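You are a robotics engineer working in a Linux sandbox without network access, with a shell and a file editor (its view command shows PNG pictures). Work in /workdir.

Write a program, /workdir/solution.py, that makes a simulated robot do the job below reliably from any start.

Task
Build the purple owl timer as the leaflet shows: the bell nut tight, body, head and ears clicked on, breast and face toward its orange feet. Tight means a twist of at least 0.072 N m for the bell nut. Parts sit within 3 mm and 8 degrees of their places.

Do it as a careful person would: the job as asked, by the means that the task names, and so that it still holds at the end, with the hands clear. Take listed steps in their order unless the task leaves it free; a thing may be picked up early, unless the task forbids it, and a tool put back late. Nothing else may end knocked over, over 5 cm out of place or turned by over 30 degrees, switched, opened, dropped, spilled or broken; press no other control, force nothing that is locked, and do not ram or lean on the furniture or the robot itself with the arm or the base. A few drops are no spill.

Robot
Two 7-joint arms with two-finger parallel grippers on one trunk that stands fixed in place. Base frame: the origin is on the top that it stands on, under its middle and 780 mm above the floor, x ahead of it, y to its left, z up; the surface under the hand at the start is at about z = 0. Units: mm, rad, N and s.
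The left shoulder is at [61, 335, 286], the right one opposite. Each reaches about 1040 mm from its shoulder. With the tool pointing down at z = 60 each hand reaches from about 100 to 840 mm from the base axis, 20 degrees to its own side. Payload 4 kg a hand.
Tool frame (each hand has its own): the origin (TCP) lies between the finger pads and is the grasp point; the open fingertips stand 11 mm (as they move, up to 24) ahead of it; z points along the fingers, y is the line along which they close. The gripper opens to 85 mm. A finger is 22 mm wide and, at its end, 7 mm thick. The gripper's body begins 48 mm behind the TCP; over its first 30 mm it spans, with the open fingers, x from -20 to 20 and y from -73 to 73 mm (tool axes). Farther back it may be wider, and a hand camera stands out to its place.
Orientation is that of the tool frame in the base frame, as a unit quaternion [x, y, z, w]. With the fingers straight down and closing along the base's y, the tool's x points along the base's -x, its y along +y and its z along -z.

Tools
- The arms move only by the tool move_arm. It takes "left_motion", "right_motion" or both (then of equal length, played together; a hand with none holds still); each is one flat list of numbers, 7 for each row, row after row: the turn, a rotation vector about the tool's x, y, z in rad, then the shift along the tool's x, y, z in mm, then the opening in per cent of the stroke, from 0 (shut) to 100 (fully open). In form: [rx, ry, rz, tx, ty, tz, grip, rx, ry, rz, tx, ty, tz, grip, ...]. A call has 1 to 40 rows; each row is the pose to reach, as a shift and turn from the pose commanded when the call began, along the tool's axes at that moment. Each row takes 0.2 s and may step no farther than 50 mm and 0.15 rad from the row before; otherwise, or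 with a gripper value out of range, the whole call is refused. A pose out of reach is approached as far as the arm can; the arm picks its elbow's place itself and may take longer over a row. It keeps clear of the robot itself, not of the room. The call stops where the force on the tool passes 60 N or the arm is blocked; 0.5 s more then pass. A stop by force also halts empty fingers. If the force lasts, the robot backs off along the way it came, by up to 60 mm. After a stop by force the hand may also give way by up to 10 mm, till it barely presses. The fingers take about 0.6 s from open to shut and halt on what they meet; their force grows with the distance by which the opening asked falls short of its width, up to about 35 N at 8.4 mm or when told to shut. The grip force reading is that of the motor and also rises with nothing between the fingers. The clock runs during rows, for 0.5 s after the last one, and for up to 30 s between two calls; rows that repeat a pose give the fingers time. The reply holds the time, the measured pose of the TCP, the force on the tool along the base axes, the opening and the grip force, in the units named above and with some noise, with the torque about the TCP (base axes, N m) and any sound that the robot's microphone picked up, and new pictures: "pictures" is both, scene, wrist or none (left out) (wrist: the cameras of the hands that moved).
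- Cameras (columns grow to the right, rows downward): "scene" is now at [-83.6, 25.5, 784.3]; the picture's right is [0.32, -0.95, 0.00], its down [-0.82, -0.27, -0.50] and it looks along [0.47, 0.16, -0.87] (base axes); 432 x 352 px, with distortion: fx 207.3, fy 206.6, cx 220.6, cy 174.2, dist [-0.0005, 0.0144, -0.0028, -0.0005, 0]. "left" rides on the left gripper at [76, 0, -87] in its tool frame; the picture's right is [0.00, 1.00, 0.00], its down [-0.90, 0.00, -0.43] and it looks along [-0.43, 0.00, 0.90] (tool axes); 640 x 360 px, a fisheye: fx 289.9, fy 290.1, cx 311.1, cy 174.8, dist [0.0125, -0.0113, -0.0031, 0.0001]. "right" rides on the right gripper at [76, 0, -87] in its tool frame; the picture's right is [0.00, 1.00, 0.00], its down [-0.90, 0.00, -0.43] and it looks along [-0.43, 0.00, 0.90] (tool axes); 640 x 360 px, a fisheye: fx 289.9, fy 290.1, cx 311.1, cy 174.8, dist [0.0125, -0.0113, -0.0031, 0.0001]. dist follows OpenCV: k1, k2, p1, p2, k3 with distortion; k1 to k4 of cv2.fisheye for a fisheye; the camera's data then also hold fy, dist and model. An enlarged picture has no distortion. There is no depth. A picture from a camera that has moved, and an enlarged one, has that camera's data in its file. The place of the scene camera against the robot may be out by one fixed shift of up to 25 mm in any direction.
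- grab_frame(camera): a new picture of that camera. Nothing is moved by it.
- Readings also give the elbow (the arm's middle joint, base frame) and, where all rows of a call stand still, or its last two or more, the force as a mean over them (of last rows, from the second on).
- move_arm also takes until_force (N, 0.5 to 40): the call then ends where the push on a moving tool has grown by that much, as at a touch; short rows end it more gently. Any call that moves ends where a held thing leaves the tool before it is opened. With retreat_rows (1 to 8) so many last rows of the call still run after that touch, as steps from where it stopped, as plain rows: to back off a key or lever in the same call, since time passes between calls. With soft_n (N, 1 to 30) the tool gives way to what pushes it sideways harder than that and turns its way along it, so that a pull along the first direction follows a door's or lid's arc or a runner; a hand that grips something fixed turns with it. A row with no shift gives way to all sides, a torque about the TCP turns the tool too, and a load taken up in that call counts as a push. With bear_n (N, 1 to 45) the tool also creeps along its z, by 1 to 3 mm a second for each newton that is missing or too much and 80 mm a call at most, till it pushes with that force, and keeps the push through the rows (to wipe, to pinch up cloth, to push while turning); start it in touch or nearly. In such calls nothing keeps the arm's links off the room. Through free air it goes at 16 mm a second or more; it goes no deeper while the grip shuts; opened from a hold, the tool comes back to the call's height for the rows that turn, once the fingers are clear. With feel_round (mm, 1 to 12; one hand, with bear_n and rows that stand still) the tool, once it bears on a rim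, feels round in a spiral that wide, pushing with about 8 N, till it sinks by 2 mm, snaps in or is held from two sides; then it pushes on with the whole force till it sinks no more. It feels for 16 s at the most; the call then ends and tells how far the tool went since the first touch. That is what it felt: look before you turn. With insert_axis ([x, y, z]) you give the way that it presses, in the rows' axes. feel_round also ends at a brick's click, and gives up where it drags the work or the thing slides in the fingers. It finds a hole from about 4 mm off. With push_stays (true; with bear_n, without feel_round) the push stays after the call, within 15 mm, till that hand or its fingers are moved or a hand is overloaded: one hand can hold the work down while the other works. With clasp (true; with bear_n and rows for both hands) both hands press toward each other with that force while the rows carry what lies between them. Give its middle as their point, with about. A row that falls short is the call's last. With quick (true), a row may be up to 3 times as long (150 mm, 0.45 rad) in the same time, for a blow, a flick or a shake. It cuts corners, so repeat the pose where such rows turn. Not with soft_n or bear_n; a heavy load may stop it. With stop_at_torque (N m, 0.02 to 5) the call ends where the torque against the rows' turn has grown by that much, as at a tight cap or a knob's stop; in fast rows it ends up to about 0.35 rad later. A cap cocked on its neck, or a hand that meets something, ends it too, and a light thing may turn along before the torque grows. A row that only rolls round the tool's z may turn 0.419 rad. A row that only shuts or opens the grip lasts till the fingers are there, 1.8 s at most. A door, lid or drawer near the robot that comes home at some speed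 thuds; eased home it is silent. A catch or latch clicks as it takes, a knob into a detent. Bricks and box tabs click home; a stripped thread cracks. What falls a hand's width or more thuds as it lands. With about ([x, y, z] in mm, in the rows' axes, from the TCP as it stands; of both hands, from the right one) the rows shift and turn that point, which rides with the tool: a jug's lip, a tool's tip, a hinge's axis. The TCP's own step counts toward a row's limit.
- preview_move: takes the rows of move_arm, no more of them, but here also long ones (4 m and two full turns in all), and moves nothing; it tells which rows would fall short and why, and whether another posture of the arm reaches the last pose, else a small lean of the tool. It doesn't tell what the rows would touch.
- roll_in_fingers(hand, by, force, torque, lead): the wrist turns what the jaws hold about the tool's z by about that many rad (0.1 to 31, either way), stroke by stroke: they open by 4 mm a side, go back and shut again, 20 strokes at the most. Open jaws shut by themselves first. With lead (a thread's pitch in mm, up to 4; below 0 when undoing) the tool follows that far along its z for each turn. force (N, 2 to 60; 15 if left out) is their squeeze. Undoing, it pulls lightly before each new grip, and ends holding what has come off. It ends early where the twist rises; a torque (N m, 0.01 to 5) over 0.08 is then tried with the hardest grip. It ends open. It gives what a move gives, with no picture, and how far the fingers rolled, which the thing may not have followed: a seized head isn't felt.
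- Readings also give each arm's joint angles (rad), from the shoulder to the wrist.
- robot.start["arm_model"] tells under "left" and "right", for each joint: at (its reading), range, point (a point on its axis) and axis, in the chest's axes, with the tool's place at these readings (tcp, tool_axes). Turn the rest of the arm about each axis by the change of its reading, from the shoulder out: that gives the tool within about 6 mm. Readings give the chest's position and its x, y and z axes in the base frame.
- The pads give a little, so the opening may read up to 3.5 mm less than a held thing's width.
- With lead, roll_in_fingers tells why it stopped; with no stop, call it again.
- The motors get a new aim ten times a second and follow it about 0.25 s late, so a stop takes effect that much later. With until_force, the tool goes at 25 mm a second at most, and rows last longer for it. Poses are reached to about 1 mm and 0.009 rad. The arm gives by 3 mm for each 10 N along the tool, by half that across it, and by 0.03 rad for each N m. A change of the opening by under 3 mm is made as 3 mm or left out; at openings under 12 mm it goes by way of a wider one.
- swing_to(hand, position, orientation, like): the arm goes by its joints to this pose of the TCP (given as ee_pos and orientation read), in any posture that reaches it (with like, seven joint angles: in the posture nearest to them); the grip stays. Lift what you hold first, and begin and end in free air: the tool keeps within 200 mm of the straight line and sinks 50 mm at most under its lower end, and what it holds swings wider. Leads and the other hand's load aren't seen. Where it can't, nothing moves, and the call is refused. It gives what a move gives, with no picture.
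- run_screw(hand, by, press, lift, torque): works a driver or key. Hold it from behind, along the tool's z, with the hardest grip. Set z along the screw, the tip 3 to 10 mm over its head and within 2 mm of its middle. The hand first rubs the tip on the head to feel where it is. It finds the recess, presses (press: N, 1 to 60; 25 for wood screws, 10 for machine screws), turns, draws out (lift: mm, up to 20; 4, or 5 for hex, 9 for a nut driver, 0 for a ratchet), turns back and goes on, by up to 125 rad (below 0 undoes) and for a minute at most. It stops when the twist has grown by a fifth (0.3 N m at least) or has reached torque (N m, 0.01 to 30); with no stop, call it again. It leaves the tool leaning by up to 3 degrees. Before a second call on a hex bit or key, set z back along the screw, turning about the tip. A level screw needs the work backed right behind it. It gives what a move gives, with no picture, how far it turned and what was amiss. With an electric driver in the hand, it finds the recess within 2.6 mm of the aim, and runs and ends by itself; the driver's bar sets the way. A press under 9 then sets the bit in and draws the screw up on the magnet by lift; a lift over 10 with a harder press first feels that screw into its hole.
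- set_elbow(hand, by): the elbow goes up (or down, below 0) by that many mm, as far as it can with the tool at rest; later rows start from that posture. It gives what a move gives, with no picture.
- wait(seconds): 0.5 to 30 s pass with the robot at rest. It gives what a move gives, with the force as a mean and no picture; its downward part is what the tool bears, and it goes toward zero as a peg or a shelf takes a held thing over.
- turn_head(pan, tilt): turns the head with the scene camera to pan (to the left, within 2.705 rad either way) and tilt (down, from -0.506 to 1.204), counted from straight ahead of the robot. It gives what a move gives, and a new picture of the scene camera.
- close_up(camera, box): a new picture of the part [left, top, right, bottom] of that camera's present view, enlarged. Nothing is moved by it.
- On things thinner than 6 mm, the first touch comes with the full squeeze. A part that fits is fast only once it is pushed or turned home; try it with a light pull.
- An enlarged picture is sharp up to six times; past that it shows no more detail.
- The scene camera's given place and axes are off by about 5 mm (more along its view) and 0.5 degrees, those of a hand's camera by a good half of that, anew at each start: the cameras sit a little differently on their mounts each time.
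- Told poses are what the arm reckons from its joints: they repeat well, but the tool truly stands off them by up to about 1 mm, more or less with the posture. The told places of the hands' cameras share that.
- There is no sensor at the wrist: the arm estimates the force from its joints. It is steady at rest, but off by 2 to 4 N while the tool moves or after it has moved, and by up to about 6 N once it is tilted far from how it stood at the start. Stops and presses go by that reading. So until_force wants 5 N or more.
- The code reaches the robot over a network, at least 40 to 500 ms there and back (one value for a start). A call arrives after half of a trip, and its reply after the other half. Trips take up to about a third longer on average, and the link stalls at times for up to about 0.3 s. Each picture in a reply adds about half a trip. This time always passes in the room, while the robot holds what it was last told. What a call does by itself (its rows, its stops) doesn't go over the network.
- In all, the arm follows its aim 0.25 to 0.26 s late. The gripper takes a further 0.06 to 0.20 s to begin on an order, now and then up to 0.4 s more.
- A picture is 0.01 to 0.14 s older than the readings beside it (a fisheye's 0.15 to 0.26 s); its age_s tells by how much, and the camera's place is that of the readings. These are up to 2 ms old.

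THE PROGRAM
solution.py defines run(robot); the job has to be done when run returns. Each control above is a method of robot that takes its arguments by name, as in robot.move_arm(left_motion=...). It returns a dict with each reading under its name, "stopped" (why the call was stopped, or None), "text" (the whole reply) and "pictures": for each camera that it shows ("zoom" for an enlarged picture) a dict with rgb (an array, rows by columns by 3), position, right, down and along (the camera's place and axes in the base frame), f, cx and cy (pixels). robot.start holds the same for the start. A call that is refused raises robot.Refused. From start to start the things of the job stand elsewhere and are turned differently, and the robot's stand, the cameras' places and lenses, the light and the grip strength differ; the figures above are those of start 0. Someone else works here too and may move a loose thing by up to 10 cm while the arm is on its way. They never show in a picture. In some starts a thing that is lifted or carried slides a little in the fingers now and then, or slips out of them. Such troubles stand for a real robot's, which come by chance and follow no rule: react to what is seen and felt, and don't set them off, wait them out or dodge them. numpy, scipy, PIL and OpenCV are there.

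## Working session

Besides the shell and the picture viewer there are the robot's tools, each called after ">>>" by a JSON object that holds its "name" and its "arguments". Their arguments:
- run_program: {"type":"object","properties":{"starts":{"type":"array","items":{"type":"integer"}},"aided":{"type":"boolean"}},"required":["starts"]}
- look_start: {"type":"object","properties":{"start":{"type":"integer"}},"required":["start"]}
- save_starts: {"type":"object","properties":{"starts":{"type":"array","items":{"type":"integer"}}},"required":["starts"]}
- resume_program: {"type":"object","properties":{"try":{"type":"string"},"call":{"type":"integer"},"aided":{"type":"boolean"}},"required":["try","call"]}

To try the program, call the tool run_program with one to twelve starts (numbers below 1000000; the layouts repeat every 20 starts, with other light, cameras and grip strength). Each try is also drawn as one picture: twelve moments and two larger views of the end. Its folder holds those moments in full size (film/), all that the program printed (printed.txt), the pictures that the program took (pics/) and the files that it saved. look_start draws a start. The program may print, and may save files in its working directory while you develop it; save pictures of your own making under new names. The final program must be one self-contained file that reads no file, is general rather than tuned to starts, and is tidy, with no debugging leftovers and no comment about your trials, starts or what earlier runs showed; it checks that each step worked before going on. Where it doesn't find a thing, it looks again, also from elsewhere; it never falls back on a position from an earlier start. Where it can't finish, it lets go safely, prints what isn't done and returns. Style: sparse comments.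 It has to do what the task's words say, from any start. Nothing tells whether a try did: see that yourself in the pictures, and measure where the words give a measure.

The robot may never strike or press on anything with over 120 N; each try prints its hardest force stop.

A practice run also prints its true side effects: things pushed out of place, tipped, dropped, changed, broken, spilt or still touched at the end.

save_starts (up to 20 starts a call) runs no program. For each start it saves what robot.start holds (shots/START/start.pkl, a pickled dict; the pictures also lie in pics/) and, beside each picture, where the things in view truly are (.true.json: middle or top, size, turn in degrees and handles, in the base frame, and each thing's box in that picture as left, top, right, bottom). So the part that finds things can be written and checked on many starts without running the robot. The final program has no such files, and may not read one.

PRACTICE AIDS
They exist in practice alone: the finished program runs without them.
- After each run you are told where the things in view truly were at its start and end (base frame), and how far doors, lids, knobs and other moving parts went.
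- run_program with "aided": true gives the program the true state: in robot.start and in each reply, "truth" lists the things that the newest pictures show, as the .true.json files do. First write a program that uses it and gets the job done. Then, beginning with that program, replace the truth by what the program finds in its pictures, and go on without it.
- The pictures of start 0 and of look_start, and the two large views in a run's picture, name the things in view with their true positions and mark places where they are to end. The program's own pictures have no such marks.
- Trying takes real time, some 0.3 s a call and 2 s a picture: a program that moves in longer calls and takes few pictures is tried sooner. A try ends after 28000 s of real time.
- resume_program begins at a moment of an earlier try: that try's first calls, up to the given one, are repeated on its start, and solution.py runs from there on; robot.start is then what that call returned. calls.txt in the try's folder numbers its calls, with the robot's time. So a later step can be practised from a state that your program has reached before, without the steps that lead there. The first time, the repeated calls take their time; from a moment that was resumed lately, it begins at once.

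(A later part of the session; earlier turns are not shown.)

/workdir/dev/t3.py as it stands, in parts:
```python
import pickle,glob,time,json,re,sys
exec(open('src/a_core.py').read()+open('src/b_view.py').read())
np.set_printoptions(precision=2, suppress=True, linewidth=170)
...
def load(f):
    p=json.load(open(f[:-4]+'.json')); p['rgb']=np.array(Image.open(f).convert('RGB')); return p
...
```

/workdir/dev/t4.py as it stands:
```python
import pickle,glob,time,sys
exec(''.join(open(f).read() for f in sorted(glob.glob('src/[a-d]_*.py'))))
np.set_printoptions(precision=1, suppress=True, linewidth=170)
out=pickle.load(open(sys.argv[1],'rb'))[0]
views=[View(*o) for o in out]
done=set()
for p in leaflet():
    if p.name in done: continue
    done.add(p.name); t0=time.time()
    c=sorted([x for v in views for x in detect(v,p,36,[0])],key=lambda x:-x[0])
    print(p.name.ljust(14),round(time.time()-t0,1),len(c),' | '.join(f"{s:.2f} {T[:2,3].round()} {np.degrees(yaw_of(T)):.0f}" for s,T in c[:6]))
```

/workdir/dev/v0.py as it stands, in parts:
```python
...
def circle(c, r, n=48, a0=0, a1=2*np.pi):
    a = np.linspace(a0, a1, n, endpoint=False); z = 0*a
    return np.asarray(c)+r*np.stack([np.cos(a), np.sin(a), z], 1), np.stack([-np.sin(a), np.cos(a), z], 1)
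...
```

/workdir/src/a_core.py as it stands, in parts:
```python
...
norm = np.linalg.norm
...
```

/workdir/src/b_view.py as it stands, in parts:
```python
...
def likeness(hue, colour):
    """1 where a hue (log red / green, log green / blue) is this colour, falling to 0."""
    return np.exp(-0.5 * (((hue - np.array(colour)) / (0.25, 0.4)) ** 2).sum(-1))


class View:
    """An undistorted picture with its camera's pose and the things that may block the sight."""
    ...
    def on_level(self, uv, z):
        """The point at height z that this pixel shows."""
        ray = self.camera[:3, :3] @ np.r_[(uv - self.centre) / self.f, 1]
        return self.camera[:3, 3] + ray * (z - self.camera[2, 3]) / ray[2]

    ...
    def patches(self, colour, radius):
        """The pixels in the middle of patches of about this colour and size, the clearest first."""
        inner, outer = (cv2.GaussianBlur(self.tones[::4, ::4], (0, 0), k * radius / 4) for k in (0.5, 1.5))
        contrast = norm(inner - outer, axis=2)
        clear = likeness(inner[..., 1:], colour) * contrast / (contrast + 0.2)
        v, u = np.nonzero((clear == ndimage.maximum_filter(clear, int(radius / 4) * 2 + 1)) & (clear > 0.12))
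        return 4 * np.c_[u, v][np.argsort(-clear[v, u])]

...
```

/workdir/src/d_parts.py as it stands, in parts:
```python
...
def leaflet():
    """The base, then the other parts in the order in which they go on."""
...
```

```bash
cd /workdir; python - <<'EOF'
s=open('src/b_view.py').read()
a=s.index("        inner, outer = (cv2"); b=s.index("        clear = likeness(")
s=s[:a]+'''        inner = cv2.GaussianBlur(self.tones[::4, ::4], (0, 0), 0.4 * radius / 4)
        around = [ndimage.shift(inner, (0.45 * radius * np.cos(a), 0.45 * radius * np.sin(a), 0), order=0, mode="nearest")
                  for a in np.arange(8) * np.pi / 4]
        contrast = np.sort(norm((inner - around) * (0.5, 1, 1), axis=3), axis=0)[1]
'''+s[b:]
s=s.replace("& (clear > 0.12))","& (clear > 0.1))")
open('src/b_view.py','w').write(s)
EOF
python dev/t4.py runs/015_start36/survey.pkl
cat > /tmp/y.py <<'EOF'
import pickle,glob,time,sys
exec(''.join(open(f).read() for f in sorted(glob.glob('src/[a-d]_*.py'))))
out=pickle.load(open('runs/015_start36/survey.pkl','rb'))[0]
views=[View(*o) for o in out]
P={p.name:p for p in leaflet()}
ims=[]
for v in (views[1],views[0],views[4]):
    im=v.rgb[:,:,::-1].copy()
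    for n,c in (('base',(0,255,0)),('white gear',(255,0,0)),('bell',(0,0,255))):
        p=P[n]; d=norm(v.on_level(v.centre,36)-v.camera[:3,3]); r=0.8*p.size*v.f/d
        for i,uv in enumerate(v.patches(p.colour,r)[:5]):
            cv2.circle(im,tuple(map(int,uv)),int(r),c,1); cv2.putText(im,str(i),tuple(map(int,uv)),0,.7,c,2)
    ims.append(cv2.resize(im,(520,520)))
cv2.imwrite('/tmp/m.png',np.hstack(ims))
EOF
python /tmp/y.py
```

```text
base           20.4 24 0.62 [344.  61.] 1 | 0.60 [342.  59.] 1 | 0.26 [ 490. -159.] -30 | 0.18 [133. 302.] 164 | 0.16 [489. -71.] 44 | 0.13 [388. 309.] -88
white gear     1.5 24 0.32 [553. 310.] -0 | 0.29 [553. 311.] -0 | 0.29 [358.  37.] -0 | 0.28 [202.   9.] -0 | 0.27 [353.  36.] -0 | 0.20 [ 544. -160.] -0
red gear       1.4 24 0.59 [189. 334.] -0 | 0.59 [189. 334.] -0 | 0.32 [362.  72.] -0 | 0.26 [356.  71.] -0 | 0.21 [356.  70.] -0 | 0.21 [304. -97.] -0
gold gear      1.4 24 0.55 [189. 222.] -0 | 0.46 [271. 328.] -0 | 0.36 [272. 330.] -0 | 0.35 [270. 328.] -0 | 0.35 [203. -75.] -0 | 0.25 [269. 329.] -0
spring barrel  1.8 24 0.58 [202.   8.] -0 | 0.54 [272. 247.] -0 | 0.19 [560. 311.] -0 | 0.19 [438. -99.] -0 | 0.18 [439. -99.] -0 | 0.18 [ 536. -161.] -0
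bridge         15.2 24 0.43 [203. -78.] 1 | 0.38 [200. -79.] 0 | 0.38 [270. 329.] -89 | 0.15 [270. 329.] 46 | 0.14 [268. 328.] 62 | 0.14 [208. 226.] 151
bell           1.5 24 0.60 [272. 248.] -0 | 0.29 [200.   6.] -0 | 0.20 [ 450. -117.] -0 | 0.20 [ 450. -118.] -0 | 0.17 [ 372. -217.] -0 | 0.16 [ 529. -168.] -0
bell nut       1.3 24 0.68 [270. 329.] -0 | 0.66 [271. 329.] -0 | 0.53 [202. -79.] -0 | 0.38 [268. 329.] -0 | 0.33 [191. 221.] -0 | 0.29 [268. 328.] -0
body           12.2 22 0.63 [370. 298.] 0 | 0.60 [373. 300.] 1 | 0.60 [372. 299.] 0 | 0.29 [384. 178.] -93 | 0.26 [377. 179.] -91 | 0.16 [358.  87.] -90
wing           6.5 24 0.64 [385. -94.] -179 | 0.61 [385. -34.] -1 | 0.59 [384. -96.] 176 | 0.38 [568. -30.] 14 | 0.32 [347. 301.] 94 | 0.29 [509.  24.] -5
head           11.3 22 0.53 [377. 175.] 0 | 0.40 [379. 175.] -106 | 0.40 [379. 175.] -106 | 0.34 [369. 288.] 35 | 0.32 [373. 303.] -78 | 0.29 [376. 312.] 162
ear            1.5 22 0.48 [ 302. -101.] -0 | 0.48 [301. -48.] -0 | 0.47 [304. -99.] -0 | 0.46 [304. -46.] -0 | 0.26 [299.  73.] -0 | 0.25 [192. 332.] -0
```

View /tmp/m.png

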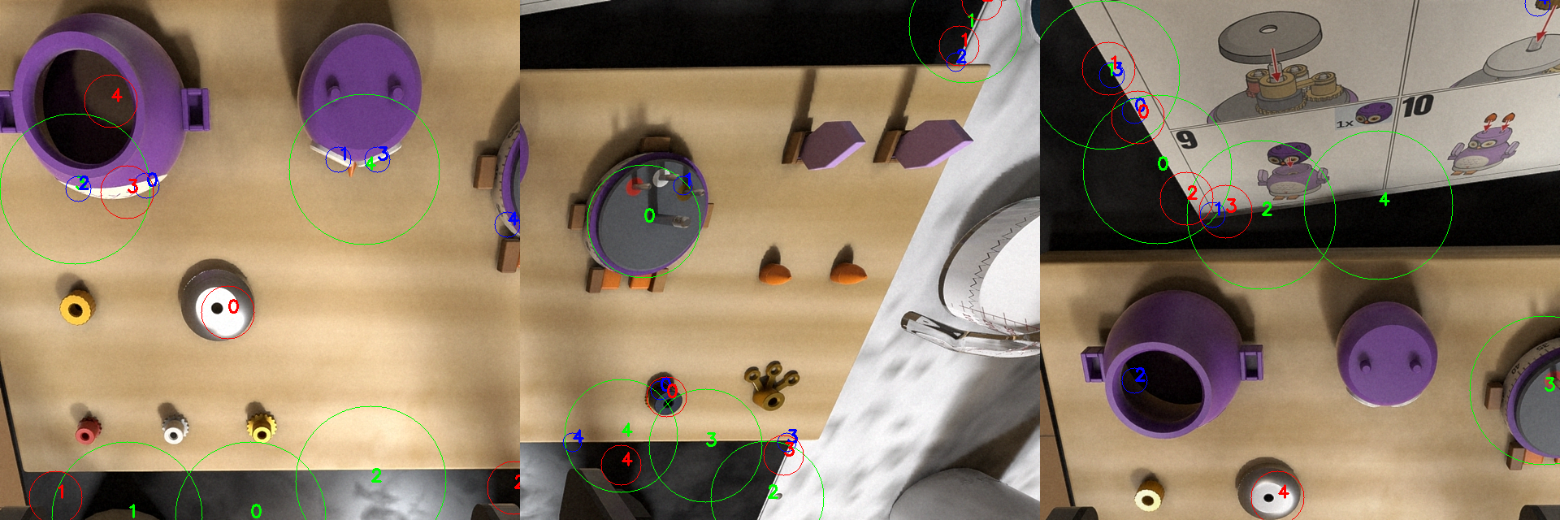

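```bash
cd /workdir; ls; ls src dev; wc -l src/*.py dev/*; cat src/a_core.py
```

```text
dev
pics
runs
shots
solution.py
src
start0
tab.py
dev:
build.sh
cal0.py
cal1.py
debug.py
fing.py
fix006.pkl
g1.py
g2.py
geo.py
lib0.py
log.sh
mont.py
mount.py
t1.py
t2.py
t3.py
t4.py
v0.py

src:
a_core.py
b_view.py
c_hand.py
d_parts.py
f_job.py
  271 src/a_core.py
  168 src/b_view.py
  188 src/c_hand.py
  127 src/d_parts.py
  240 src/f_job.py
   10 dev/build.sh
   51 dev/cal0.py
   30 dev/cal1.py
  100 dev/debug.py
   39 dev/fing.py
    0 dev/fix006.pkl
   22 dev/g1.py
   82 dev/g2.py
   91 dev/geo.py
   78 dev/lib0.py
    2 dev/log.sh
   12 dev/mont.py
   16 dev/mount.py
   27 dev/t1.py
   18 dev/t2.py
   26 dev/t3.py
   11 dev/t4.py
   36 dev/v0.py
 1645 total
"""Builds the purple owl timer. Units are mm and rad; poses are 4 x 4 matrices."""
import functools
import itertools
from typing import NamedTuple

import cv2
import numpy as np
from scipy import ndimage
from scipy.spatial.transform import Rotation

X, Y, Z = np.eye(3)
norm = np.linalg.norm


class Trouble(Exception):
    pass


def pose(p=(0, 0, 0), turn=(0, 0, 0)):
    T = np.eye(4)
    T[:3, :3] = Rotation.from_rotvec(np.array(turn, float)).as_matrix()
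    T[:3, 3] = p
    return T


def inv(T):
    out = np.eye(4)
    out[:3, :3] = T[:3, :3].T
    out[:3, 3] = -T[:3, :3].T @ T[:3, 3]
    return out


def apply(T, points):
    return np.asarray(points, float) @ T[:3, :3].T + T[:3, 3]


def turn_of(T):
    return Rotation.from_matrix(T[:3, :3]).as_rotvec()


def rigid(T):
    return pose(T[:3, 3], turn_of(T))


def yaw_of(T):
    return np.arctan2(-T[0, 1], T[1, 1])


def lean_of(T):
    return np.arccos(np.clip(T[2, 2], -1, 1))


def wrap(a):
    return (a + np.pi) % (2 * np.pi) - np.pi


def unit(v):
    return v / (norm(v, axis=-1, keepdims=True) + 1e-12)


# ---------------------------------------------------------------- shapes

class Shape:
    """A part's edges and solids in its own frame: z up from its foot, x toward the owl's back."""

    def __init__(self):
        self.points, self.tangents, self.lathes, self.prisms = [], [], [], []
        self.pale = None

    def ring(self, centre, r, axis=Z):
        a = np.linspace(0, 2 * np.pi, int(np.clip(5 * r, 20, 90)), endpoint=False)[:, None]
        u = unit(np.cross(axis, X if axis[2] else Z))
        v = np.cross(axis, u)
        self.points.append(centre + r * (np.cos(a) * u + np.sin(a) * v))
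        self.tangents.append(np.cos(a) * v - np.sin(a) * u)
        return self

    def line(self, *corners):
        for a, b in itertools.pairwise(np.array(corners, float)):
            n = int(max(2, norm(b - a) / 1.5))
            self.points.append(a + (np.arange(n)[:, None] + 1) / (n + 1) * (b - a))
            self.tangents.append(np.tile(unit(b - a), (n, 1)))
        return self

    def lathe(self, profile, rings=(), outlines=(), at=(0, 0, 0)):
        profile, at = np.array(profile, float), np.array(at, float)
        self.lathes.append((profile, outlines, at))
        for i in rings:
            self.ring(at + profile[i, 1] * Z, profile[i, 0])
        return self

    def prism(self, corners, y0, y1):
        """A convex solid: anticlockwise (x, z) corners, drawn out along y."""
        c = np.array(corners, float)
        d = unit(np.roll(c, -1, 0) - c)
        normals = np.vstack([np.c_[d[:, 1], 0 * d[:, 0], -d[:, 0]], Y, -Y])
        offsets = np.r_[d[:, 1] * c[:, 0] - d[:, 0] * c[:, 1], max(y0, y1), -min(y0, y1)]
        self.prisms.append((normals, offsets))
        return self

    def box(self, x0, x1, y0, y1, z0, z1):
        return self.prism([(x0, z0), (x1, z0), (x1, z1), (x0, z1)], y0, y1)

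    def cloud(self):
        """Points spread over the surface."""
        points = list(self.points)
        for profile, _, at in self.lathes:
            for a, b in itertools.pairwise(profile):
                for r, z in np.linspace(a, b, 2 + int(norm(b - a) / 4)):
                    turns = np.linspace(0, 2 * np.pi, 8 + int(1.5 * r), endpoint=False)
                    points.append(at + np.c_[r * np.cos(turns), r * np.sin(turns), z + 0 * turns])
        return np.concatenate(points)

    def hides(self, points, eye):
        ray = unit(eye - points)
        hidden = np.zeros(len(points), bool)
        for profile, _, at in self.lathes:
            q = (points - at)[:, None] + ray[:, None] * np.r_[0.5, 1:12, 12:170:2.5][:, None]
            r, z = np.hypot(q[..., 0], q[..., 1]), q[..., 2]
            near = (r < profile[:, 0].max()) & (z > profile[:, 1].min()) & (z < profile[:, 1].max())
            r, z, inside = r[near], z[near], np.zeros(near.sum(), bool)
            for (r0, z0), (r1, z1) in zip(profile, np.roll(profile, -1, 0)):
                if z0 != z1:
                    inside ^= ((z0 > z) != (z1 > z)) & (r < r0 + (z - z0) * (r1 - r0) / (z1 - z0))
            hidden[np.nonzero(near)[0][inside]] = True
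        for normals, offsets in self.prisms:
            rate = ray @ normals.T + 1e-12
            t = (offsets - 0.1 - points @ normals.T) / rate
            hidden |= np.where(rate < 0, t, 0.3).max(1) < np.where(rate > 0, t, 1e3).min(1)
        return hidden

    def edges(self, eye):
        points, tangents = list(self.points), list(self.tangents)
        for profile, outlines, at in self.lathes:
            for first, last in outlines:
                for p, t in outline(profile[first:last + 1], eye - at):
                    points.append(at + p)
                    tangents.append(t)
        points, tangents = np.concatenate(points), np.concatenate(tangents)
        seen = ~self.hides(points, eye)
        return points[seen], tangents[seen]


def outline(profile, eye):
    """The two silhouette lines of a smooth surface of revolution."""
    r, z = profile.T
    middles = (z[1:] + z[:-1]) / 2
    heights = np.linspace(z[0], z[-1], 400)
    radii = np.interp(heights, z, r)
    slopes = np.interp(heights, middles, np.diff(r) / np.diff(z))
    cos = (radii + slopes * (eye[2] - heights)) / (np.hypot(eye[0], eye[1]) + 1e-9)
    ok = abs(cos) < 1
    if ok.sum() < 3:
        return
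    for side in (1, -1):
        a = np.arctan2(eye[1], eye[0]) + side * np.arccos(cos[ok])
        points = np.c_[radii[ok] * np.cos(a), radii[ok] * np.sin(a), heights[ok]]
        steps = np.cross(np.diff(points, axis=0), unit(eye - points[1:]))
        pick = 1 + np.nonzero(np.diff(np.floor(np.cumsum(norm(steps, axis=1)) / 1.2 + 0.5)))[0]
        normals = np.c_[np.cos(a), np.sin(a), -slopes[ok]][pick]
        yield points[pick], unit(np.cross(normals, eye - points[pick]))


PINS = {"red": (18.7, 15.8), "white": (23.5, 0.0), "gold": (15.0, -16.9)}
PLATE, POST_TOP, PIN_TOP = 22.0, 60.0, 42.0


def base_shape():
    s = Shape().lathe([(0, 0), (38, 0), (38, 16), (34, 16), (34, 20.5), (32.5, PLATE), (3, PLATE),
                       (3, 58.5), (2, POST_TOP), (0, POST_TOP)], [2, 3, 4, 5, 8], [(1, 2), (6, 7)])
    for x, y in PINS.values():
        s.ring(np.array([x, y, PLATE + 0.1]), 5.2)
        s.lathe([(0, PLATE), (1.8, PLATE), (1.8, 40), (0.8, PIN_TOP), (0, PIN_TOP)], [], [(1, 2)], (x, y, 0))
    for side in (1, -1):
        s.line((-39, 4.2 * side, 4), (-50, 4.2 * side, 4), (-50, 18 * side, 4))
    return s


def sleeve_shape(radius, height, bore, mouth, teeth=0):
    foot = [(teeth, 0), (teeth, 3.2), (radius, 3.2)] if teeth else [(radius, 0)]
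    n = len(foot)
    profile = [(bore, 0), *foot, (radius, height - 0.6), (radius - 0.6, height), (mouth, height),
               (bore, height - mouth + bore)]
    return Shape().lathe(profile, [0, n, n + 1, n + 3, n + 4], [(n, n + 1)])


def bridge_shape():
    s = sleeve_shape(8.5, 12, 3.4, 4.65)
    for x, y in PINS.values():
        s.lathe([(2.5, 0), (5.5, 0), (5.5, 2.6), (5.1, 3), (3.6, 3), (2.5, 1.9)], [1, 2, 4, 5], [], (x, y, 0))
        along = unit(np.array([x, y, 0]))
        for side in (2.5, -2.5):
            edge = side * np.cross(Z, along) + 2.5 * Z
            s.line(edge + 9 * along, edge + (x, y, 0) - 5.5 * along)
    return s


def bell_shape():
    return Shape().lathe([(3.35, 8.4), (19, 5), (19, 0), (21, 0), (21, 6), (17.3, 8.6), (12, 10), (3.35, 10)],
                         [0, 2, 3, 4, 6, 7], [(3, 4)])


def body_shape():
    s = Shape().lathe([(34.5, 0), (38.1, 0), (39.6, 10), (39.3, 20), (37.2, 31), (32.6, 42), (27, 51), (27, 60),
                       (23.4, 60), (21.1, 56.2), (21.1, 50)], [1, 7, 8, 9], [(1, 6), (6, 7)])
    for k in (1, -1):
        s.box(-8.9, 8.9, 39 * k, 50.8 * k, 13.2, 24.5)
        for z in (13.2, 24.5):
            s.line((-8.9, 39 * k, z), (-8.9, 50.8 * k, z), (8.9, 50.8 * k, z), (8.9, 39 * k, z))
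        s.line(*[(x, y * k, 24.5) for x, y in ((-6.3, 41.1), (-6.3, 48.1), (6.3, 48.1), (6.3, 41.1), (-6.3, 41.1))])
        for x in (-8.9, 8.9):
            s.line((x, 50.8 * k, 13.2), (x, 50.8 * k, 24.5))
    s.pale = np.array([(-r * np.cos(a), r * np.sin(a), z) for r, z in ((40, 14), (39.7, 20), (38.8, 25), (37.8, 30))
                       for a in np.linspace(-0.35, 0.35, 8)])
    return s


def head_shape():
    s = Shape().lathe([(0, 0), (20.5, 0), (20.5, 6), (25, 6), (27.5, 12), (28.1, 19), (28, 26), (26.6, 32),
                       (22.5, 38), (0, 38)], [1, 3, 8], [(1, 2), (3, 8)])
    for k in (1, -1):
        s.lathe([(0, 38), (3, 38), (3, 42), (2, 44), (0, 44)], [1, 3], [(1, 2)], (0, 13.5 * k, 0))
        for r in (11.1, 6.1):
            s.ring(np.array([-26.2, 11.95 * k, 21.8]), r, np.array([-0.913, 0.408 * k, 0]))
    eye = Shape().ring(np.array([-26.2, 11.95, 21.8]), 9, np.array([-0.913, 0.408, 0])).cloud
    s.pale = np.vstack([eye, eye * (1, -1, 1)])
    return s


def wing_shape():
    corners = [(-6, 10), (6, 10), (13, 20), (12, 32), (0, 46.4), (-12, 32), (-13, 20)]
    s = Shape().prism(corners, -3, 3).box(-6, 6, -3, 3, 0, 10)
    for y in (-3, 3):
        s.line(*[(x, y, z) for x, z in corners[1:] + corners[:1]])
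    s.line((-6, 3, 0), (6, 3, 0), (6, -3, 0), (-6, -3, 0), (-6, 3, 0))
    for x, z in corners[2:]:
        for dy in (-0.5, 0, 0.5):
            s.line((x, dy - 2.5, z), (x, dy + 2.5, z))
    return s


def ear_shape():
    return Shape().lathe([(0, 0), (6.9, 0), (6.9, 7.5), (6.1, 11), (4.1, 15), (1, 20), (0, 20)],
                         [1, 2, 5], [(1, 2), (2, 5)])


def fingertip(width):
    """How far the fingertips stand ahead of the TCP at this opening."""
    return np.sqrt(57.15 ** 2 - (width / 2 - 5.7) ** 2) - 32.8


def finger_boxes(width):
    """The x, y and z ranges that the finger on the tool's +y side fills."""
    y, z = width / 2, fingertip(width)
    return [(-11, 11, y, y + 6.7, z - 37.5, z), (-11, 11, y + 6.7, y + 15, z - 30, z - 12),
            (-14, 14, y + 6.7, y + 22, z - 42, z - 30), (-20, 20, y + 0.5, y + 33, z - 80, z - 39)]


def finger_shape(width):
    s, tip = Shape(), fingertip(width)
    for k in (1, -1):
        for x0, x1, y0, y1, z0, z1 in finger_boxes(width):
            s.box(x0, x1, k * y0, k * y1, z0, z1)
        y = width / 2 + 0.05
        for out in (1.53, 6.6):
            s.line((10.85, k * (y + out), tip - 4), (10.85, k * (y + out), tip - 34))
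        s.line((6, k * y, tip), (-6, k * y, tip)).line((-10.85, k * y, tip - 4), (-10.85, k * y, tip - 21))
        for x, back in ((10.85, 37.25), (9.58, 1.27)) * 3:
            s.line((x, k * (y + 1.5), tip - back), (x, k * (y + 6.5), tip - back))
    return s
```

```bash
cd /workdir; cat src/b_view.py
```

```text
# ---------------------------------------------------------------- fitting shapes to pictures

def camera_of(picture):
    T = pose(picture["position"])
    T[:3, :3] = Rotation.from_matrix(np.c_[picture["right"], picture["down"], picture["along"]]).as_matrix()
    return T


def likeness(hue, colour):
    """1 where a hue (log red / green, log green / blue) is this colour, falling to 0."""
    return np.exp(-0.5 * (((hue - np.array(colour)) / (0.25, 0.4)) ** 2).sum(-1))


class View:
    """An undistorted picture with its camera's pose and the things that may block the sight."""

    def __init__(self, picture, camera, tool, width):
        self.rgb, self.f = picture["rgb"], picture["f"]
        self.centre = np.array([picture["cx"], picture["cy"]])
        self.camera, self.tool, self.width = camera, tool, width
        self.blockers = [(finger_shape(width), tool)]
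        logs = np.log(cv2.GaussianBlur(self.rgb.astype(np.float32), (0, 0), 0.9) + 15)
        self.tones = np.dstack([0.6 * logs.mean(2), logs[..., 0] - logs[..., 1], logs[..., 1] - logs[..., 2]])
        self.tensors = {}

    def project(self, points):
        q = (points - self.camera[:3, 3]) @ self.camera[:3, :3]
        return self.centre + self.f * q[..., :2] / np.maximum(q[..., 2:], 1)

    def inside(self, uv):
        return ((uv > 3) & (uv < np.array(self.rgb.shape[1::-1]) - 4)).all(-1)

    def on_level(self, uv, z):
        """The point at height z that this pixel shows."""
        ray = self.camera[:3, :3] @ np.r_[(uv - self.centre) / self.f, 1]
        return self.camera[:3, 3] + ray * (z - self.camera[2, 3]) / ray[2]

    def hues(self, points):
        u, v = np.rint(self.project(points[~self.blocked(points)])).astype(int).T
        return self.tones[v, u, 1:]

    def patches(self, colour, radius):
        """The pixels in the middle of patches of about this colour and size, the clearest first."""
        inner = cv2.GaussianBlur(self.tones[::4, ::4], (0, 0), 0.4 * radius / 4)
        around = [ndimage.shift(inner, (0.45 * radius * np.cos(a), 0.45 * radius * np.sin(a), 0), order=0, mode="nearest")
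                  for a in np.arange(8) * np.pi / 4]
        contrast = np.sort(norm((inner - around) * (0.5, 1, 1), axis=3), axis=0)[1]
        clear = likeness(inner[..., 1:], colour) * contrast / (contrast + 0.2)
        v, u = np.nonzero((clear == ndimage.maximum_filter(clear, int(radius / 4) * 2 + 1)) & (clear > 0.1))
        return 4 * np.c_[u, v][np.argsort(-clear[v, u])]

    def scale(self, T):
        return self.f / norm(T[:3, 3] - self.camera[:3, 3])

    def blocked(self, points):
        hidden = ~self.inside(self.project(points))
        for shape, T in self.blockers:
            hidden |= shape.hides(apply(inv(T), points), apply(inv(T), self.camera[:3, 3]))
        return hidden

    def edges(self, shape, T):
        points, tangents = shape.edges(apply(inv(T), self.camera[:3, 3]))
        seen = ~self.blocked(apply(T, points))
        return points[seen], tangents[seen]

    def draw(self, poses, points, tangents):
        """Pixels and pixel normals of edge samples, for one pose or a stack of them."""
        turn = np.swapaxes(poses[..., :3, :3], -1, -2)
        world = points @ turn + poses[..., None, :3, 3]
        uv = self.project(world)
        return uv, unit(self.project(world + 0.05 * tangents @ turn) - uv)[..., ::-1] * (1, -1)

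    def support(self, uv, normals, blur):
        """0 to 1 for each sample: how clearly the picture has an edge there that runs the same way."""
        blur = round(float(np.clip(blur, 0.8, 6)), 1)
        if blur not in self.tensors:
            smooth = cv2.GaussianBlur(self.tones, (0, 0), blur)
            gx, gy = (cv2.Sobel(smooth, -1, *d) * (blur + 0.5) / 8 for d in ((1, 0), (0, 1)))
            self.tensors[blur] = np.dstack([(gx * gx).sum(2), 2 * (gx * gy).sum(2), (gy * gy).sum(2)])
        ok = self.inside(uv)
        u, v = np.moveaxis(np.rint(uv * ok[..., None]).astype(int), -1, 0)
        xx, xy, yy = np.moveaxis(self.tensors[blur][v, u], -1, 0)
        across = abs(xx * normals[..., 0] ** 2 + xy * normals[..., 0] * normals[..., 1] + yy * normals[..., 1] ** 2)
        across, along = np.sqrt(across), np.sqrt(abs(xx + yy - across))
        return ok * np.maximum(across - 1.5 * along, 0) / (across + 0.02)

    def offsets(self, uv, normals, reach):
        """Distance along each normal to the best edge within reach, and its weight."""
        steps = np.arange(-reach - 1.5, reach + 1.51, 0.5)
        q = (uv[:, None] + steps[:, None] * normals[:, None]).astype(np.float32)
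        line = cv2.remap(self.tones, q[..., 0], q[..., 1], cv2.INTER_LINEAR, borderMode=cv2.BORDER_REPLICATE)
        slope, steps = norm(line[:, 4:] - line[:, :-4], axis=2), steps[2:-2]
        k = np.clip(np.argmax(slope * np.exp(-0.5 * (steps / reach) ** 2), 1), 1, len(steps) - 2)
        a, b, c = (slope[np.arange(len(k)), k + i] for i in (-1, 0, 1))
        shift = np.clip(0.5 * (a - c) / np.minimum(a - 2 * b + c, -1e-6), -1, 1)
        return steps[k] + 0.5 * shift, np.minimum(b / 0.12, 1) * ((b >= a) & (b >= c))


def nudged(frame, twists, T):
    """T moved by twists (shift, turn) that are given in frame."""
    twists = np.asarray(twists, float)
    moves = np.zeros(twists.shape[:-1] + (4, 4))
    moves[..., :3, :3] = Rotation.from_rotvec(twists[..., 3:]).as_matrix()
    moves[..., :3, 3], moves[..., 3, 3] = twists[..., :3], 1
    return frame @ moves @ inv(frame) @ T


def refine(sights, T, frame, spread, start, reaches):
    """Draws the edge samples of each view onto its edges; spread tells how freely each twist may go."""
    twist, free = np.array(start, float), np.nonzero(spread)[0]
    prior = np.diag(1 / np.asarray(spread, float)[free] ** 2)
    for reach in reaches:
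        trials, rows = nudged(frame, twist + np.vstack([np.zeros(6), 1e-4 * np.eye(6)[free]]), T), []
        for view, samples in sights:
            uv, normals = view.draw(trials, *samples)
            rows.append((((uv[1:] - uv[0]) * normals[0]).sum(2).T / 1e-4, *view.offsets(uv[0], normals[0], reach)))
        jacobian, offsets, weights = map(np.concatenate, zip(*rows))
        step = np.zeros(len(free))
        for _ in range(5):
            w = weights / (1 + ((offsets - jacobian @ step) / (0.35 * reach)) ** 2)
            step = np.linalg.solve(jacobian.T * w @ jacobian + prior, jacobian.T * w @ offsets - prior @ twist[free])
        twist[free] += step
    return rigid(nudged(frame, twist, T))


def match(view, shape, T):
    samples = view.edges(shape, T)
    return view.support(*view.draw(T, *samples), 1).mean() if len(samples[0]) >= 15 else 0.0


def faces_front(view, shape, T):
    """Above 0 where the white patches of a purple part lie as T has them, below 0 where they lie opposite."""
    votes = 0
    for k in (1, -1):
        points = shape.pale * (k, k, 1)
        hues = view.hues(apply(T, points[~shape.hides(points, apply(inv(T), view.camera[:3, 3]))]))
        votes += k * np.sign(0.2 - hues[:, 0] + hues[:, 1]).sum()
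    return votes / len(shape.pale)


def fit(views, shape, guesses, span, spread, frame=None, step=0.5, tries=3):
    """Searches +-span around each guess in the first view, then refines in all. Returns the pose and its match.

    span and spread are twists in frame, or along the base's axes if there is none."""
    view, starts = views[0], []
    blur = 0.45 * step * view.scale(guesses[0])
    for T in guesses:
        pivot, samples = pose(T[:3, 3]) if frame is None else frame, view.edges(shape, T)
        if len(samples[0]) < 15:
            continue
        size = max(norm(apply(inv(pivot) @ T, samples[0]), axis=1).mean(), 5)
        steps = np.r_[[step] * 3, [step / size] * 3]
        grid = np.array(list(itertools.product(*[d * np.arange(-(s // d), s // d + 1) for s, d in zip(span, steps)])))
        few = [a[::1 + len(a) // 160] for a in samples]
        scores = np.concatenate([view.support(*view.draw(nudged(pivot, some, T), *few), blur).mean(1)
                                 for some in np.array_split(grid, 1 + len(grid) // 1500)])
        for _ in range(1 + (tries - 1) // len(guesses)):
            starts.append((scores.max(), T, pivot, grid[np.argmax(scores)]))
            scores[(abs(grid - starts[-1][3]) < 2.5 * steps).all(1)] = 0
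    best, reach = (guesses[0], 0.0), float(np.clip(round(2.5 * blur), 3, 8))
    for score, T, pivot, start in sorted(starts, key=lambda s: -s[0])[:tries]:
        sights = [(v, v.edges(shape, nudged(pivot, start, T))) for v in views]
        if score > 0 and all(len(samples[0]) >= 15 for _, samples in sights):
            found = refine(sights, T, pivot, spread, start, (reach, reach, 3, 2, 2))
            best = max(best, (found, np.mean([match(v, shape, found) for v in views])), key=lambda b: b[1])
    return best
```

```bash
cd /workdir; cat src/c_hand.py; cat src/d_parts.py
```

```text
# ---------------------------------------------------------------- the hands

PARKS = {"left": (260, 670, 330), "right": (400, -290, 370)}
WRIST, NEAREST, FARTHEST = 310.0, 243.0, 735.0
PALM = [(-25, 25, 0, 45, -78, -48), (-45, 45, 0, 45, -200, -78), (45, 100, 0, 40, -125, -66),
        (-60, 60, 0, 60, -370, -200)]


def tool_at(spot):
    """The tool's pose for a spot: x, y, z, yaw, and tilt about the line along which the fingers close."""
    (c, cos), (s, sin) = np.cos(spot[3:]), np.sin(spot[3:])
    return np.array([[-c * cos, -s, -c * sin, spot[0]], [-s * cos, c, -s * sin, spot[1]],
                     [sin, 0, -cos, spot[2]], [0, 0, 0, 1]])


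def spot_of(tool, near):
    """The spot for a tool pose, with its yaw within half a turn of near."""
    return np.r_[tool[:3, 3], near + wrap(yaw_of(tool) - near), np.arctan2(tool[2, 0], -tool[2, 2])]


def above(spot, height):
    return spot + (0, 0, height, 0, 0)


@functools.cache
def hand_cloud(width):
    """Points on the hand's outside, in the tool's frame."""
    points = []
    for box in finger_boxes(width) + PALM:
        ranges = np.reshape(box, (3, 2))
        grid = np.array(list(itertools.product(*[np.linspace(a, b, 2 + int((b - a) / 16)) for a, b in ranges])))
        points.append(grid[((grid == ranges[:, 0]) | (grid == ranges[:, 1])).any(1)])
    points = np.concatenate(points)
    return np.vstack([points, points * (1, -1, 1)])


def clearance(tool, width, points):
    """The least distance, up to 8 mm, from the hand to these points."""
    boxes = np.reshape(finger_boxes(width) + PALM, (-1, 3, 2))
    q = apply(inv(tool), points)
    q = q[q[:, 2] < 33, None]
    q[..., 1] = abs(q[..., 1])
    gaps = np.maximum(np.maximum(boxes[..., 0] - q, q - boxes[..., 1]), 0)
    return np.sqrt((gaps ** 2).sum(2).min(initial=64))


class Hand:
    def __init__(self, robot, side):
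        self.robot, self.side, self.reply = robot, side, robot.start
        model = robot.start["arm_model"][side]
        self.shoulder = np.array(robot.start["chest position"]) + (*model["point"][0][:2], 0)
        self.swivel_sense, self.roll_sense = np.sign(np.array(model["axis"])[[0, 6], 2])
        self.opening = min(self.width, 85)
        self.lens = robot.start["pictures"][side]
        self.told = self.mount = inv(self.tool) @ camera_of(self.lens)
        self.calibrated, self.clicks = False, 0
        self.resync()

    def reading(self, name):
        return np.array(self.reply[f"{self.side}_{name}"], float)

    @property
    def tool(self):
        return pose(self.reading("ee_pos"), Rotation.from_quat(self.reading("orientation")).as_rotvec())

    @property
    def width(self):
        return float(self.reading("width"))

    def easy_yaw(self, point):
        """The yaw that puts the last joint in the middle of its range."""
        return np.arctan2(*(point[:2] - self.shoulder[:2])[::-1]) - np.pi

    def resync(self):
        self.aim = self.tool
        self.spot = spot_of(self.aim, self.easy_yaw(self.aim[:3, 3]) + self.roll_sense * self.reading("joint angles")[6])

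    def eased(self, spot):
        """The same pose, with the yaw that this hand would take it at."""
        easy = self.easy_yaw(spot)
        return np.r_[spot[:3], easy + wrap(spot[3] - easy), spot[4]]

    def strain(self, spot):
        """How near the arm comes to its limits at this spot: 0 at ease, 1 or more out of reach."""
        wrist = apply(tool_at(spot), -WRIST * Z)
        span = norm(wrist - self.shoulder)
        roll = abs(spot[3] - self.easy_yaw(wrist))
        return max(0, (NEAREST + 34 - span) / 30, (span - FARTHEST + 34) / 30, (roll - 1.9) / 0.8,
                   (200 - norm(wrist[:2])) / 90)

    def path(self, stops, pace, turn):
        path, last = [], self.spot
        for stop in stops:
            steps = max(norm(stop[:3] - last[:3]) / pace, norm(stop[3:] - last[3:]) / turn, 1)
            path += list(np.linspace(last, stop, int(np.ceil(steps)) + 1)[1:])
            last = stop
        return path

    def motion(self, path):
        rows, turn = [], np.zeros(3)
        for spot in path:
            step = inv(self.aim) @ tool_at(spot)
            short = turn_of(step)
            turn = min(short, short - 2 * np.pi * unit(short), key=lambda w: norm(w - turn))
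            rows += [*turn, *step[:3, 3], self.opening / 0.85]
        return {f"{self.side}_motion": [float(v) for v in rows]}

    def reaches(self, *stops):
        try:
            return "short" not in self.robot.preview_move(**self.motion(self.path(stops, 150, 0.6)[:40]))["text"]
        except self.robot.Refused:
            return False

    def move(self, *stops, opening=None, pace=45, rest=1, **options):
        """Goes straight from stop to stop. Returns whether it got to the last one."""
        if opening is not None:
            self.opening = min(opening, 85)
        path = self.path(stops or [self.spot], pace, 0.13)
        path += path[-1:] * rest
        while path:
            count = 40 if np.ptp([self.spot, *path], axis=0)[3:].sum() < 2.9 else 22
            some, path = path[:count], path[count:]
            self.reply = self.robot.move_arm(**self.motion(some), pictures="none", **options)
            self.clicks += any(word in str(self.reply.get("heard")) for word in ("snap", "click"))
            if self.reply["stopped"]:
                trail = np.linspace([self.spot, *some[:-1]], some, 20).reshape(-1, 5)
                some = [trail[np.argmin(norm(trail[:, :3] - self.reading("ee_pos"), axis=1))]]
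            self.spot, self.aim = some[-1], tool_at(some[-1])
            error = inv(self.aim) @ self.tool
            if norm(error[:3, 3]) > 1.5 or norm(turn_of(error)) > 0.015:
                self.resync()
            if self.opening == 0 and "left the tool" in str(self.reply["stopped"]):
                raise Trouble("it slipped out of the fingers")
            if self.reply["stopped"] or norm(error[:3, 3]) > 4:
                return False
        return True

    def go(self, *stops, **options):
        """A move through free air."""
        if not self.move(*stops, **options):
            if self.reply["stopped"] or norm(self.spot[:2] - stops[-1][:2]) > 15 or not self.move(stops[-1], **options):
                raise Trouble(f"the {self.side} arm fell short")

    def lower(self, spot, force=8, pace=2.5):
        """Goes down to spot till something firm is in the way. Returns the height that is left."""
        for _ in range(4):
            height = self.spot[2]
            if self.move(spot, pace=pace, until_force=force) or self.spot[2] > height - 1 or self.spot[2] < spot[2] + 3:
                break
        return self.reading("ee_pos")[2] - spot[2]

    def shut(self):
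        self.move(opening=0, rest=2)
        return self.width

    def park(self):
        """Goes up and aside, and takes the posture with the elbow on top."""
        place = np.array(PARKS[self.side], float)
        self.move(above(self.spot, max(0, 280 - self.spot[2])), rest=0)
        self.move(np.r_[place, self.spot[3], 0], rest=0)
        yaw = self.easy_yaw(place)
        quaternion = Rotation.from_matrix(tool_at(np.r_[place, yaw, 0])[:3, :3]).as_quat()
        self.reply = self.robot.swing_to(hand=self.side, position=place.tolist(), orientation=quaternion.tolist(),
                                         like=[self.swivel_sense * (yaw + np.pi), 0.2, 0, 1.6, 0, 1.35, 0])
        self.resync()

    def calibrate(self):
        """Finds how the camera really sits on the hand, from where it shows the fingers."""
        self.move(opening=60, rest=3)
        view, fingers = self.look(apply(self.tool, 5 * Z), 44), finger_shape(self.width)
        view.blockers, fingers.prisms = [], []
        seen, score = fit([view], fingers, [view.tool], (9, 9, 13, 0, 0, 0), (4, 4, 6, 0.005, 0.005, 0.005),
                          frame=view.camera, step=0.8, tries=6)
        if score > 0.66:
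            self.mount, self.calibrated = inv(seen) @ view.camera, True

    def look(self, point, radius):
        """An enlarged view of the ball around point."""
        q = apply(inv(self.tool @ self.mount), point)
        half = np.clip(self.lens["f"] * radius / norm(q), 54, 175)
        middle = (self.lens["cx"], self.lens["cy"]) + self.lens["f"] * np.arctan2(norm(q[:2]), q[2]) * unit(q[:2])
        middle = np.clip(middle, half, np.array(self.lens["rgb"].shape[1::-1]) - half)
        box = [int(v) for v in (*(middle - half), *(middle + half))]
        picture = self.robot.close_up(camera=self.side, box=box)["pictures"]["zoom"]
        tool = camera_of(picture) @ inv(self.told)
        return View(picture, tool @ self.mount, tool, self.width)


# ---------------------------------------------------------------- the parts

def across(*degrees):
    return np.radians([half + d for half in (0, 180) for d in degrees])


ANY_YAW = across(*range(0, 180, 6))
HALF_TURN = pose(turn=np.pi * Z)


class Grip(NamedTuple):
    """The pads meet the part's axis at height, aside of their middle and back from their tips, at an angle to it."""
    width: float
    height: float
    angle: float
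    aside: float
    back: float
    yaws: np.ndarray

    def spots(self, T):
        axis = T[:3, 2]
        lying = np.hypot(*axis[:2]) > 0.2
        for yaw in np.arctan2(axis[1], axis[0]) + across(0) if lying else yaw_of(T) + self.yaws:
            lean = np.arctan2(axis @ (np.cos(yaw), np.sin(yaw), 0), axis[2])
            spot = np.r_[apply(T, self.height * Z), yaw, wrap(self.angle + lean)]
            spot[:3] = apply(tool_at(spot), (-self.aside, 0, self.back - fingertip(self.width)))
            yield spot


class Part:
    """top and side: width and height of the grip when it stands and when it lies; yaws: its grips, if it has a front.

    drops: heights over the seat to let go at; slack: how far over its seat it may come to rest before it is fastened."""

    def __init__(self, name, shape, colour, parent=None, seat=(0, 0, 0), top=(0, 0), side=None, yaws=None,
                 drops=(0,), slack=2.5, push=0):
        self.name, self.shape, self.colour, self.parent, self.seat = name, shape, colour, parent, pose(seat)
        self.top, self.side, self.yaws, self.drops, self.slack, self.push = top, side, yaws, drops, slack, push
        self.radius, self.height = norm(shape.cloud[:, :2], axis=1).max(), shape.cloud[:, 2].max()
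        self.middle, self.size = self.height / 2 * Z, np.hypot(self.radius, self.height / 2)
        self.round, self.flat = yaws is None, name == "wing"
        self.pose, self.fitted = None, parent is None

    @property
    def place(self):
        return self.parent.pose @ self.seat

    @property
    def cloud(self):
        return apply(self.pose, self.shape.cloud)

    def resting(self, yaw, lean, level):
        """Its pose, with its middle over the origin, when it leans so on that level."""
        T = pose(turn=yaw * Z) @ pose(turn=lean * X) @ pose(-self.middle)
        return pose((level - apply(T, self.shape.cloud)[:, 2].min()) * Z) @ T

    def grips(self):
        """The ways to hold it as it now stands or lies, each with a cost."""
        if lean_of(self.pose) < 0.3:
            width, height = self.top
            tilts = [0] if self.name == "bell nut" else np.radians(range(-24, 25, 6))
            return [(12 * abs(tilt) + (tilt < 0),
                     Grip(width, height + 4 + 9 * np.sin(abs(tilt)), tilt, 0, 4, ANY_YAW if self.round else self.yaws))
                    for tilt in tilts]
        yaws, backs = (across(90), (0, 1.5)) if self.flat else (across(*range(0, 180, 30)), (2.5, 4.5, 7))
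        return [(6 / (back + 1) + abs(aside) / 7, Grip(*self.side, angle, aside, back, yaws))
                for angle in np.radians(range(-180, 180, 10)) for aside in (-7, 0, 7) for back in backs]


def leaflet():
    """The base, then the other parts in the order in which they go on."""
    grey, brass, purple = (0.04, 0.05), (0.3, 0.8), (0.36, -0.45)
    base = Part("base", base_shape(), grey, yaws=across(0))
    body = Part("body", body_shape(), purple, base, (0, 0, 16), (54, 52), (54, 55.5), ANY_YAW, slack=4.5, push=32)
    head = Part("head", head_shape(), purple, body, (0, 0, 54), (56, 12), (56, 21), across(0), slack=3, push=32)
    gears = [Part(f"{name} gear", sleeve_shape(6, 13, 2.2, 3.15, teeth), colour, base, (*PINS[name], PLATE),
                  (12, 4.5), (2 * teeth - 1, 2), drops=(5, 10, 13), slack=16)
             for name, teeth, colour in (("white", 8.5, (0.1, 0.15)), ("red", 7.5, (0.7, 0.25)), ("gold", 9.5, brass))]
    return [
        base, *gears,
        Part("spring barrel", sleeve_shape(11, 13, 3.4, 4.3, 12.5), grey, base, (0, 0, PLATE), (22, 6), (24, 3),
             drops=(9, 12), slack=16),
        Part("bridge", bridge_shape(), brass, base, (0, 0, 35), (17, 4.5), (17, 8), across(-10, -5, 0, 5, 10)),
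        Part("bell", bell_shape(), grey, base, (0, 0, 39.6), (42, 1.3), (42, 3)),
        Part("bell nut", sleeve_shape(8.8, 11, 3.2, 4.1), brass, base, (0, 0, 49.6), (17.6, 2), (17.6, 5.5), slack=8),
        body,
        *[Part("wing", wing_shape(), (0.3, -0.2), body, (0, y, 16), (6, 34), (26, 22), across(0), slack=3.5)
          for y in (44.6, -44.6)],
        head,
        *[Part("ear", ear_shape(), (0.62, 0.75), head, (0, y, 38), (13.8, 1.5), (13.8, 4), slack=5.5, push=25)
          for y in (13.5, -13.5)]]


def judge(view, part, T):
    """How well the part's edges and colour at T agree with the view, 0 to 1."""
    hues = view.hues(apply(T, part.shape.cloud * (0.75, 0.75, 1)))
    if len(hues) < 0.4 * len(part.shape.cloud):
        return 0.0
    return match(view, part.shape, T) * np.sqrt(likeness(np.median(hues, 0), part.colour))


def fronted(views, part, T):
    """T, or T turned half round if the views show the part's face or breast on the other side."""
    wrong = part.shape.pale is not None and sum(faces_front(view, part.shape, T) for view in views) < -0.1
    return T @ HALF_TURN if wrong else T


def detect(view, part, level, leans, most=4):
    """(score, pose) for the likeliest patches of the view, as the part standing or lying on this level."""
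    turns = np.radians(range(0, 360, 15))
    rests = [part.resting(yaw, lean, level) for lean in np.radians(leans)
             for yaw in (turns[:1] if part.round and abs(np.sin(lean)) < 0.01 else turns)]
    distance = norm(view.on_level(view.centre, level) - view.camera[:3, 3])
    step, span = 0.7 + part.size / 25, 4 + 0.4 * part.size
    tip, turn = 0.2 * any(leans), 0.3 * (any(leans) or not part.round)
    spread, blockers, found = (9, 9, 3 * any(leans), tip, tip, turn), view.blockers, []
    for uv in view.patches(part.colour, 0.8 * part.size * view.f / distance)[:most]:
        guesses = [pose(view.on_level(uv, apply(T, part.middle)[2]) * (1, 1, 0)) @ T for T in rests]
        view.blockers = blockers[:1]
        T, _ = fit([view], part.shape, guesses, (span, span, 0, 0, 0, 0), spread, step=step, tries=5)
        if lean_of(T) > 0.3 and not (part.round or part.flat):
            T, _ = fit([view], part.shape, [T @ pose(turn=a * Z) for a in turns], (4, 4, 0, 0, 0, 0), spread, step=step)
        view.blockers = blockers
        found.append((judge(view, part, T), fronted([view], part, T)))
    return found
```

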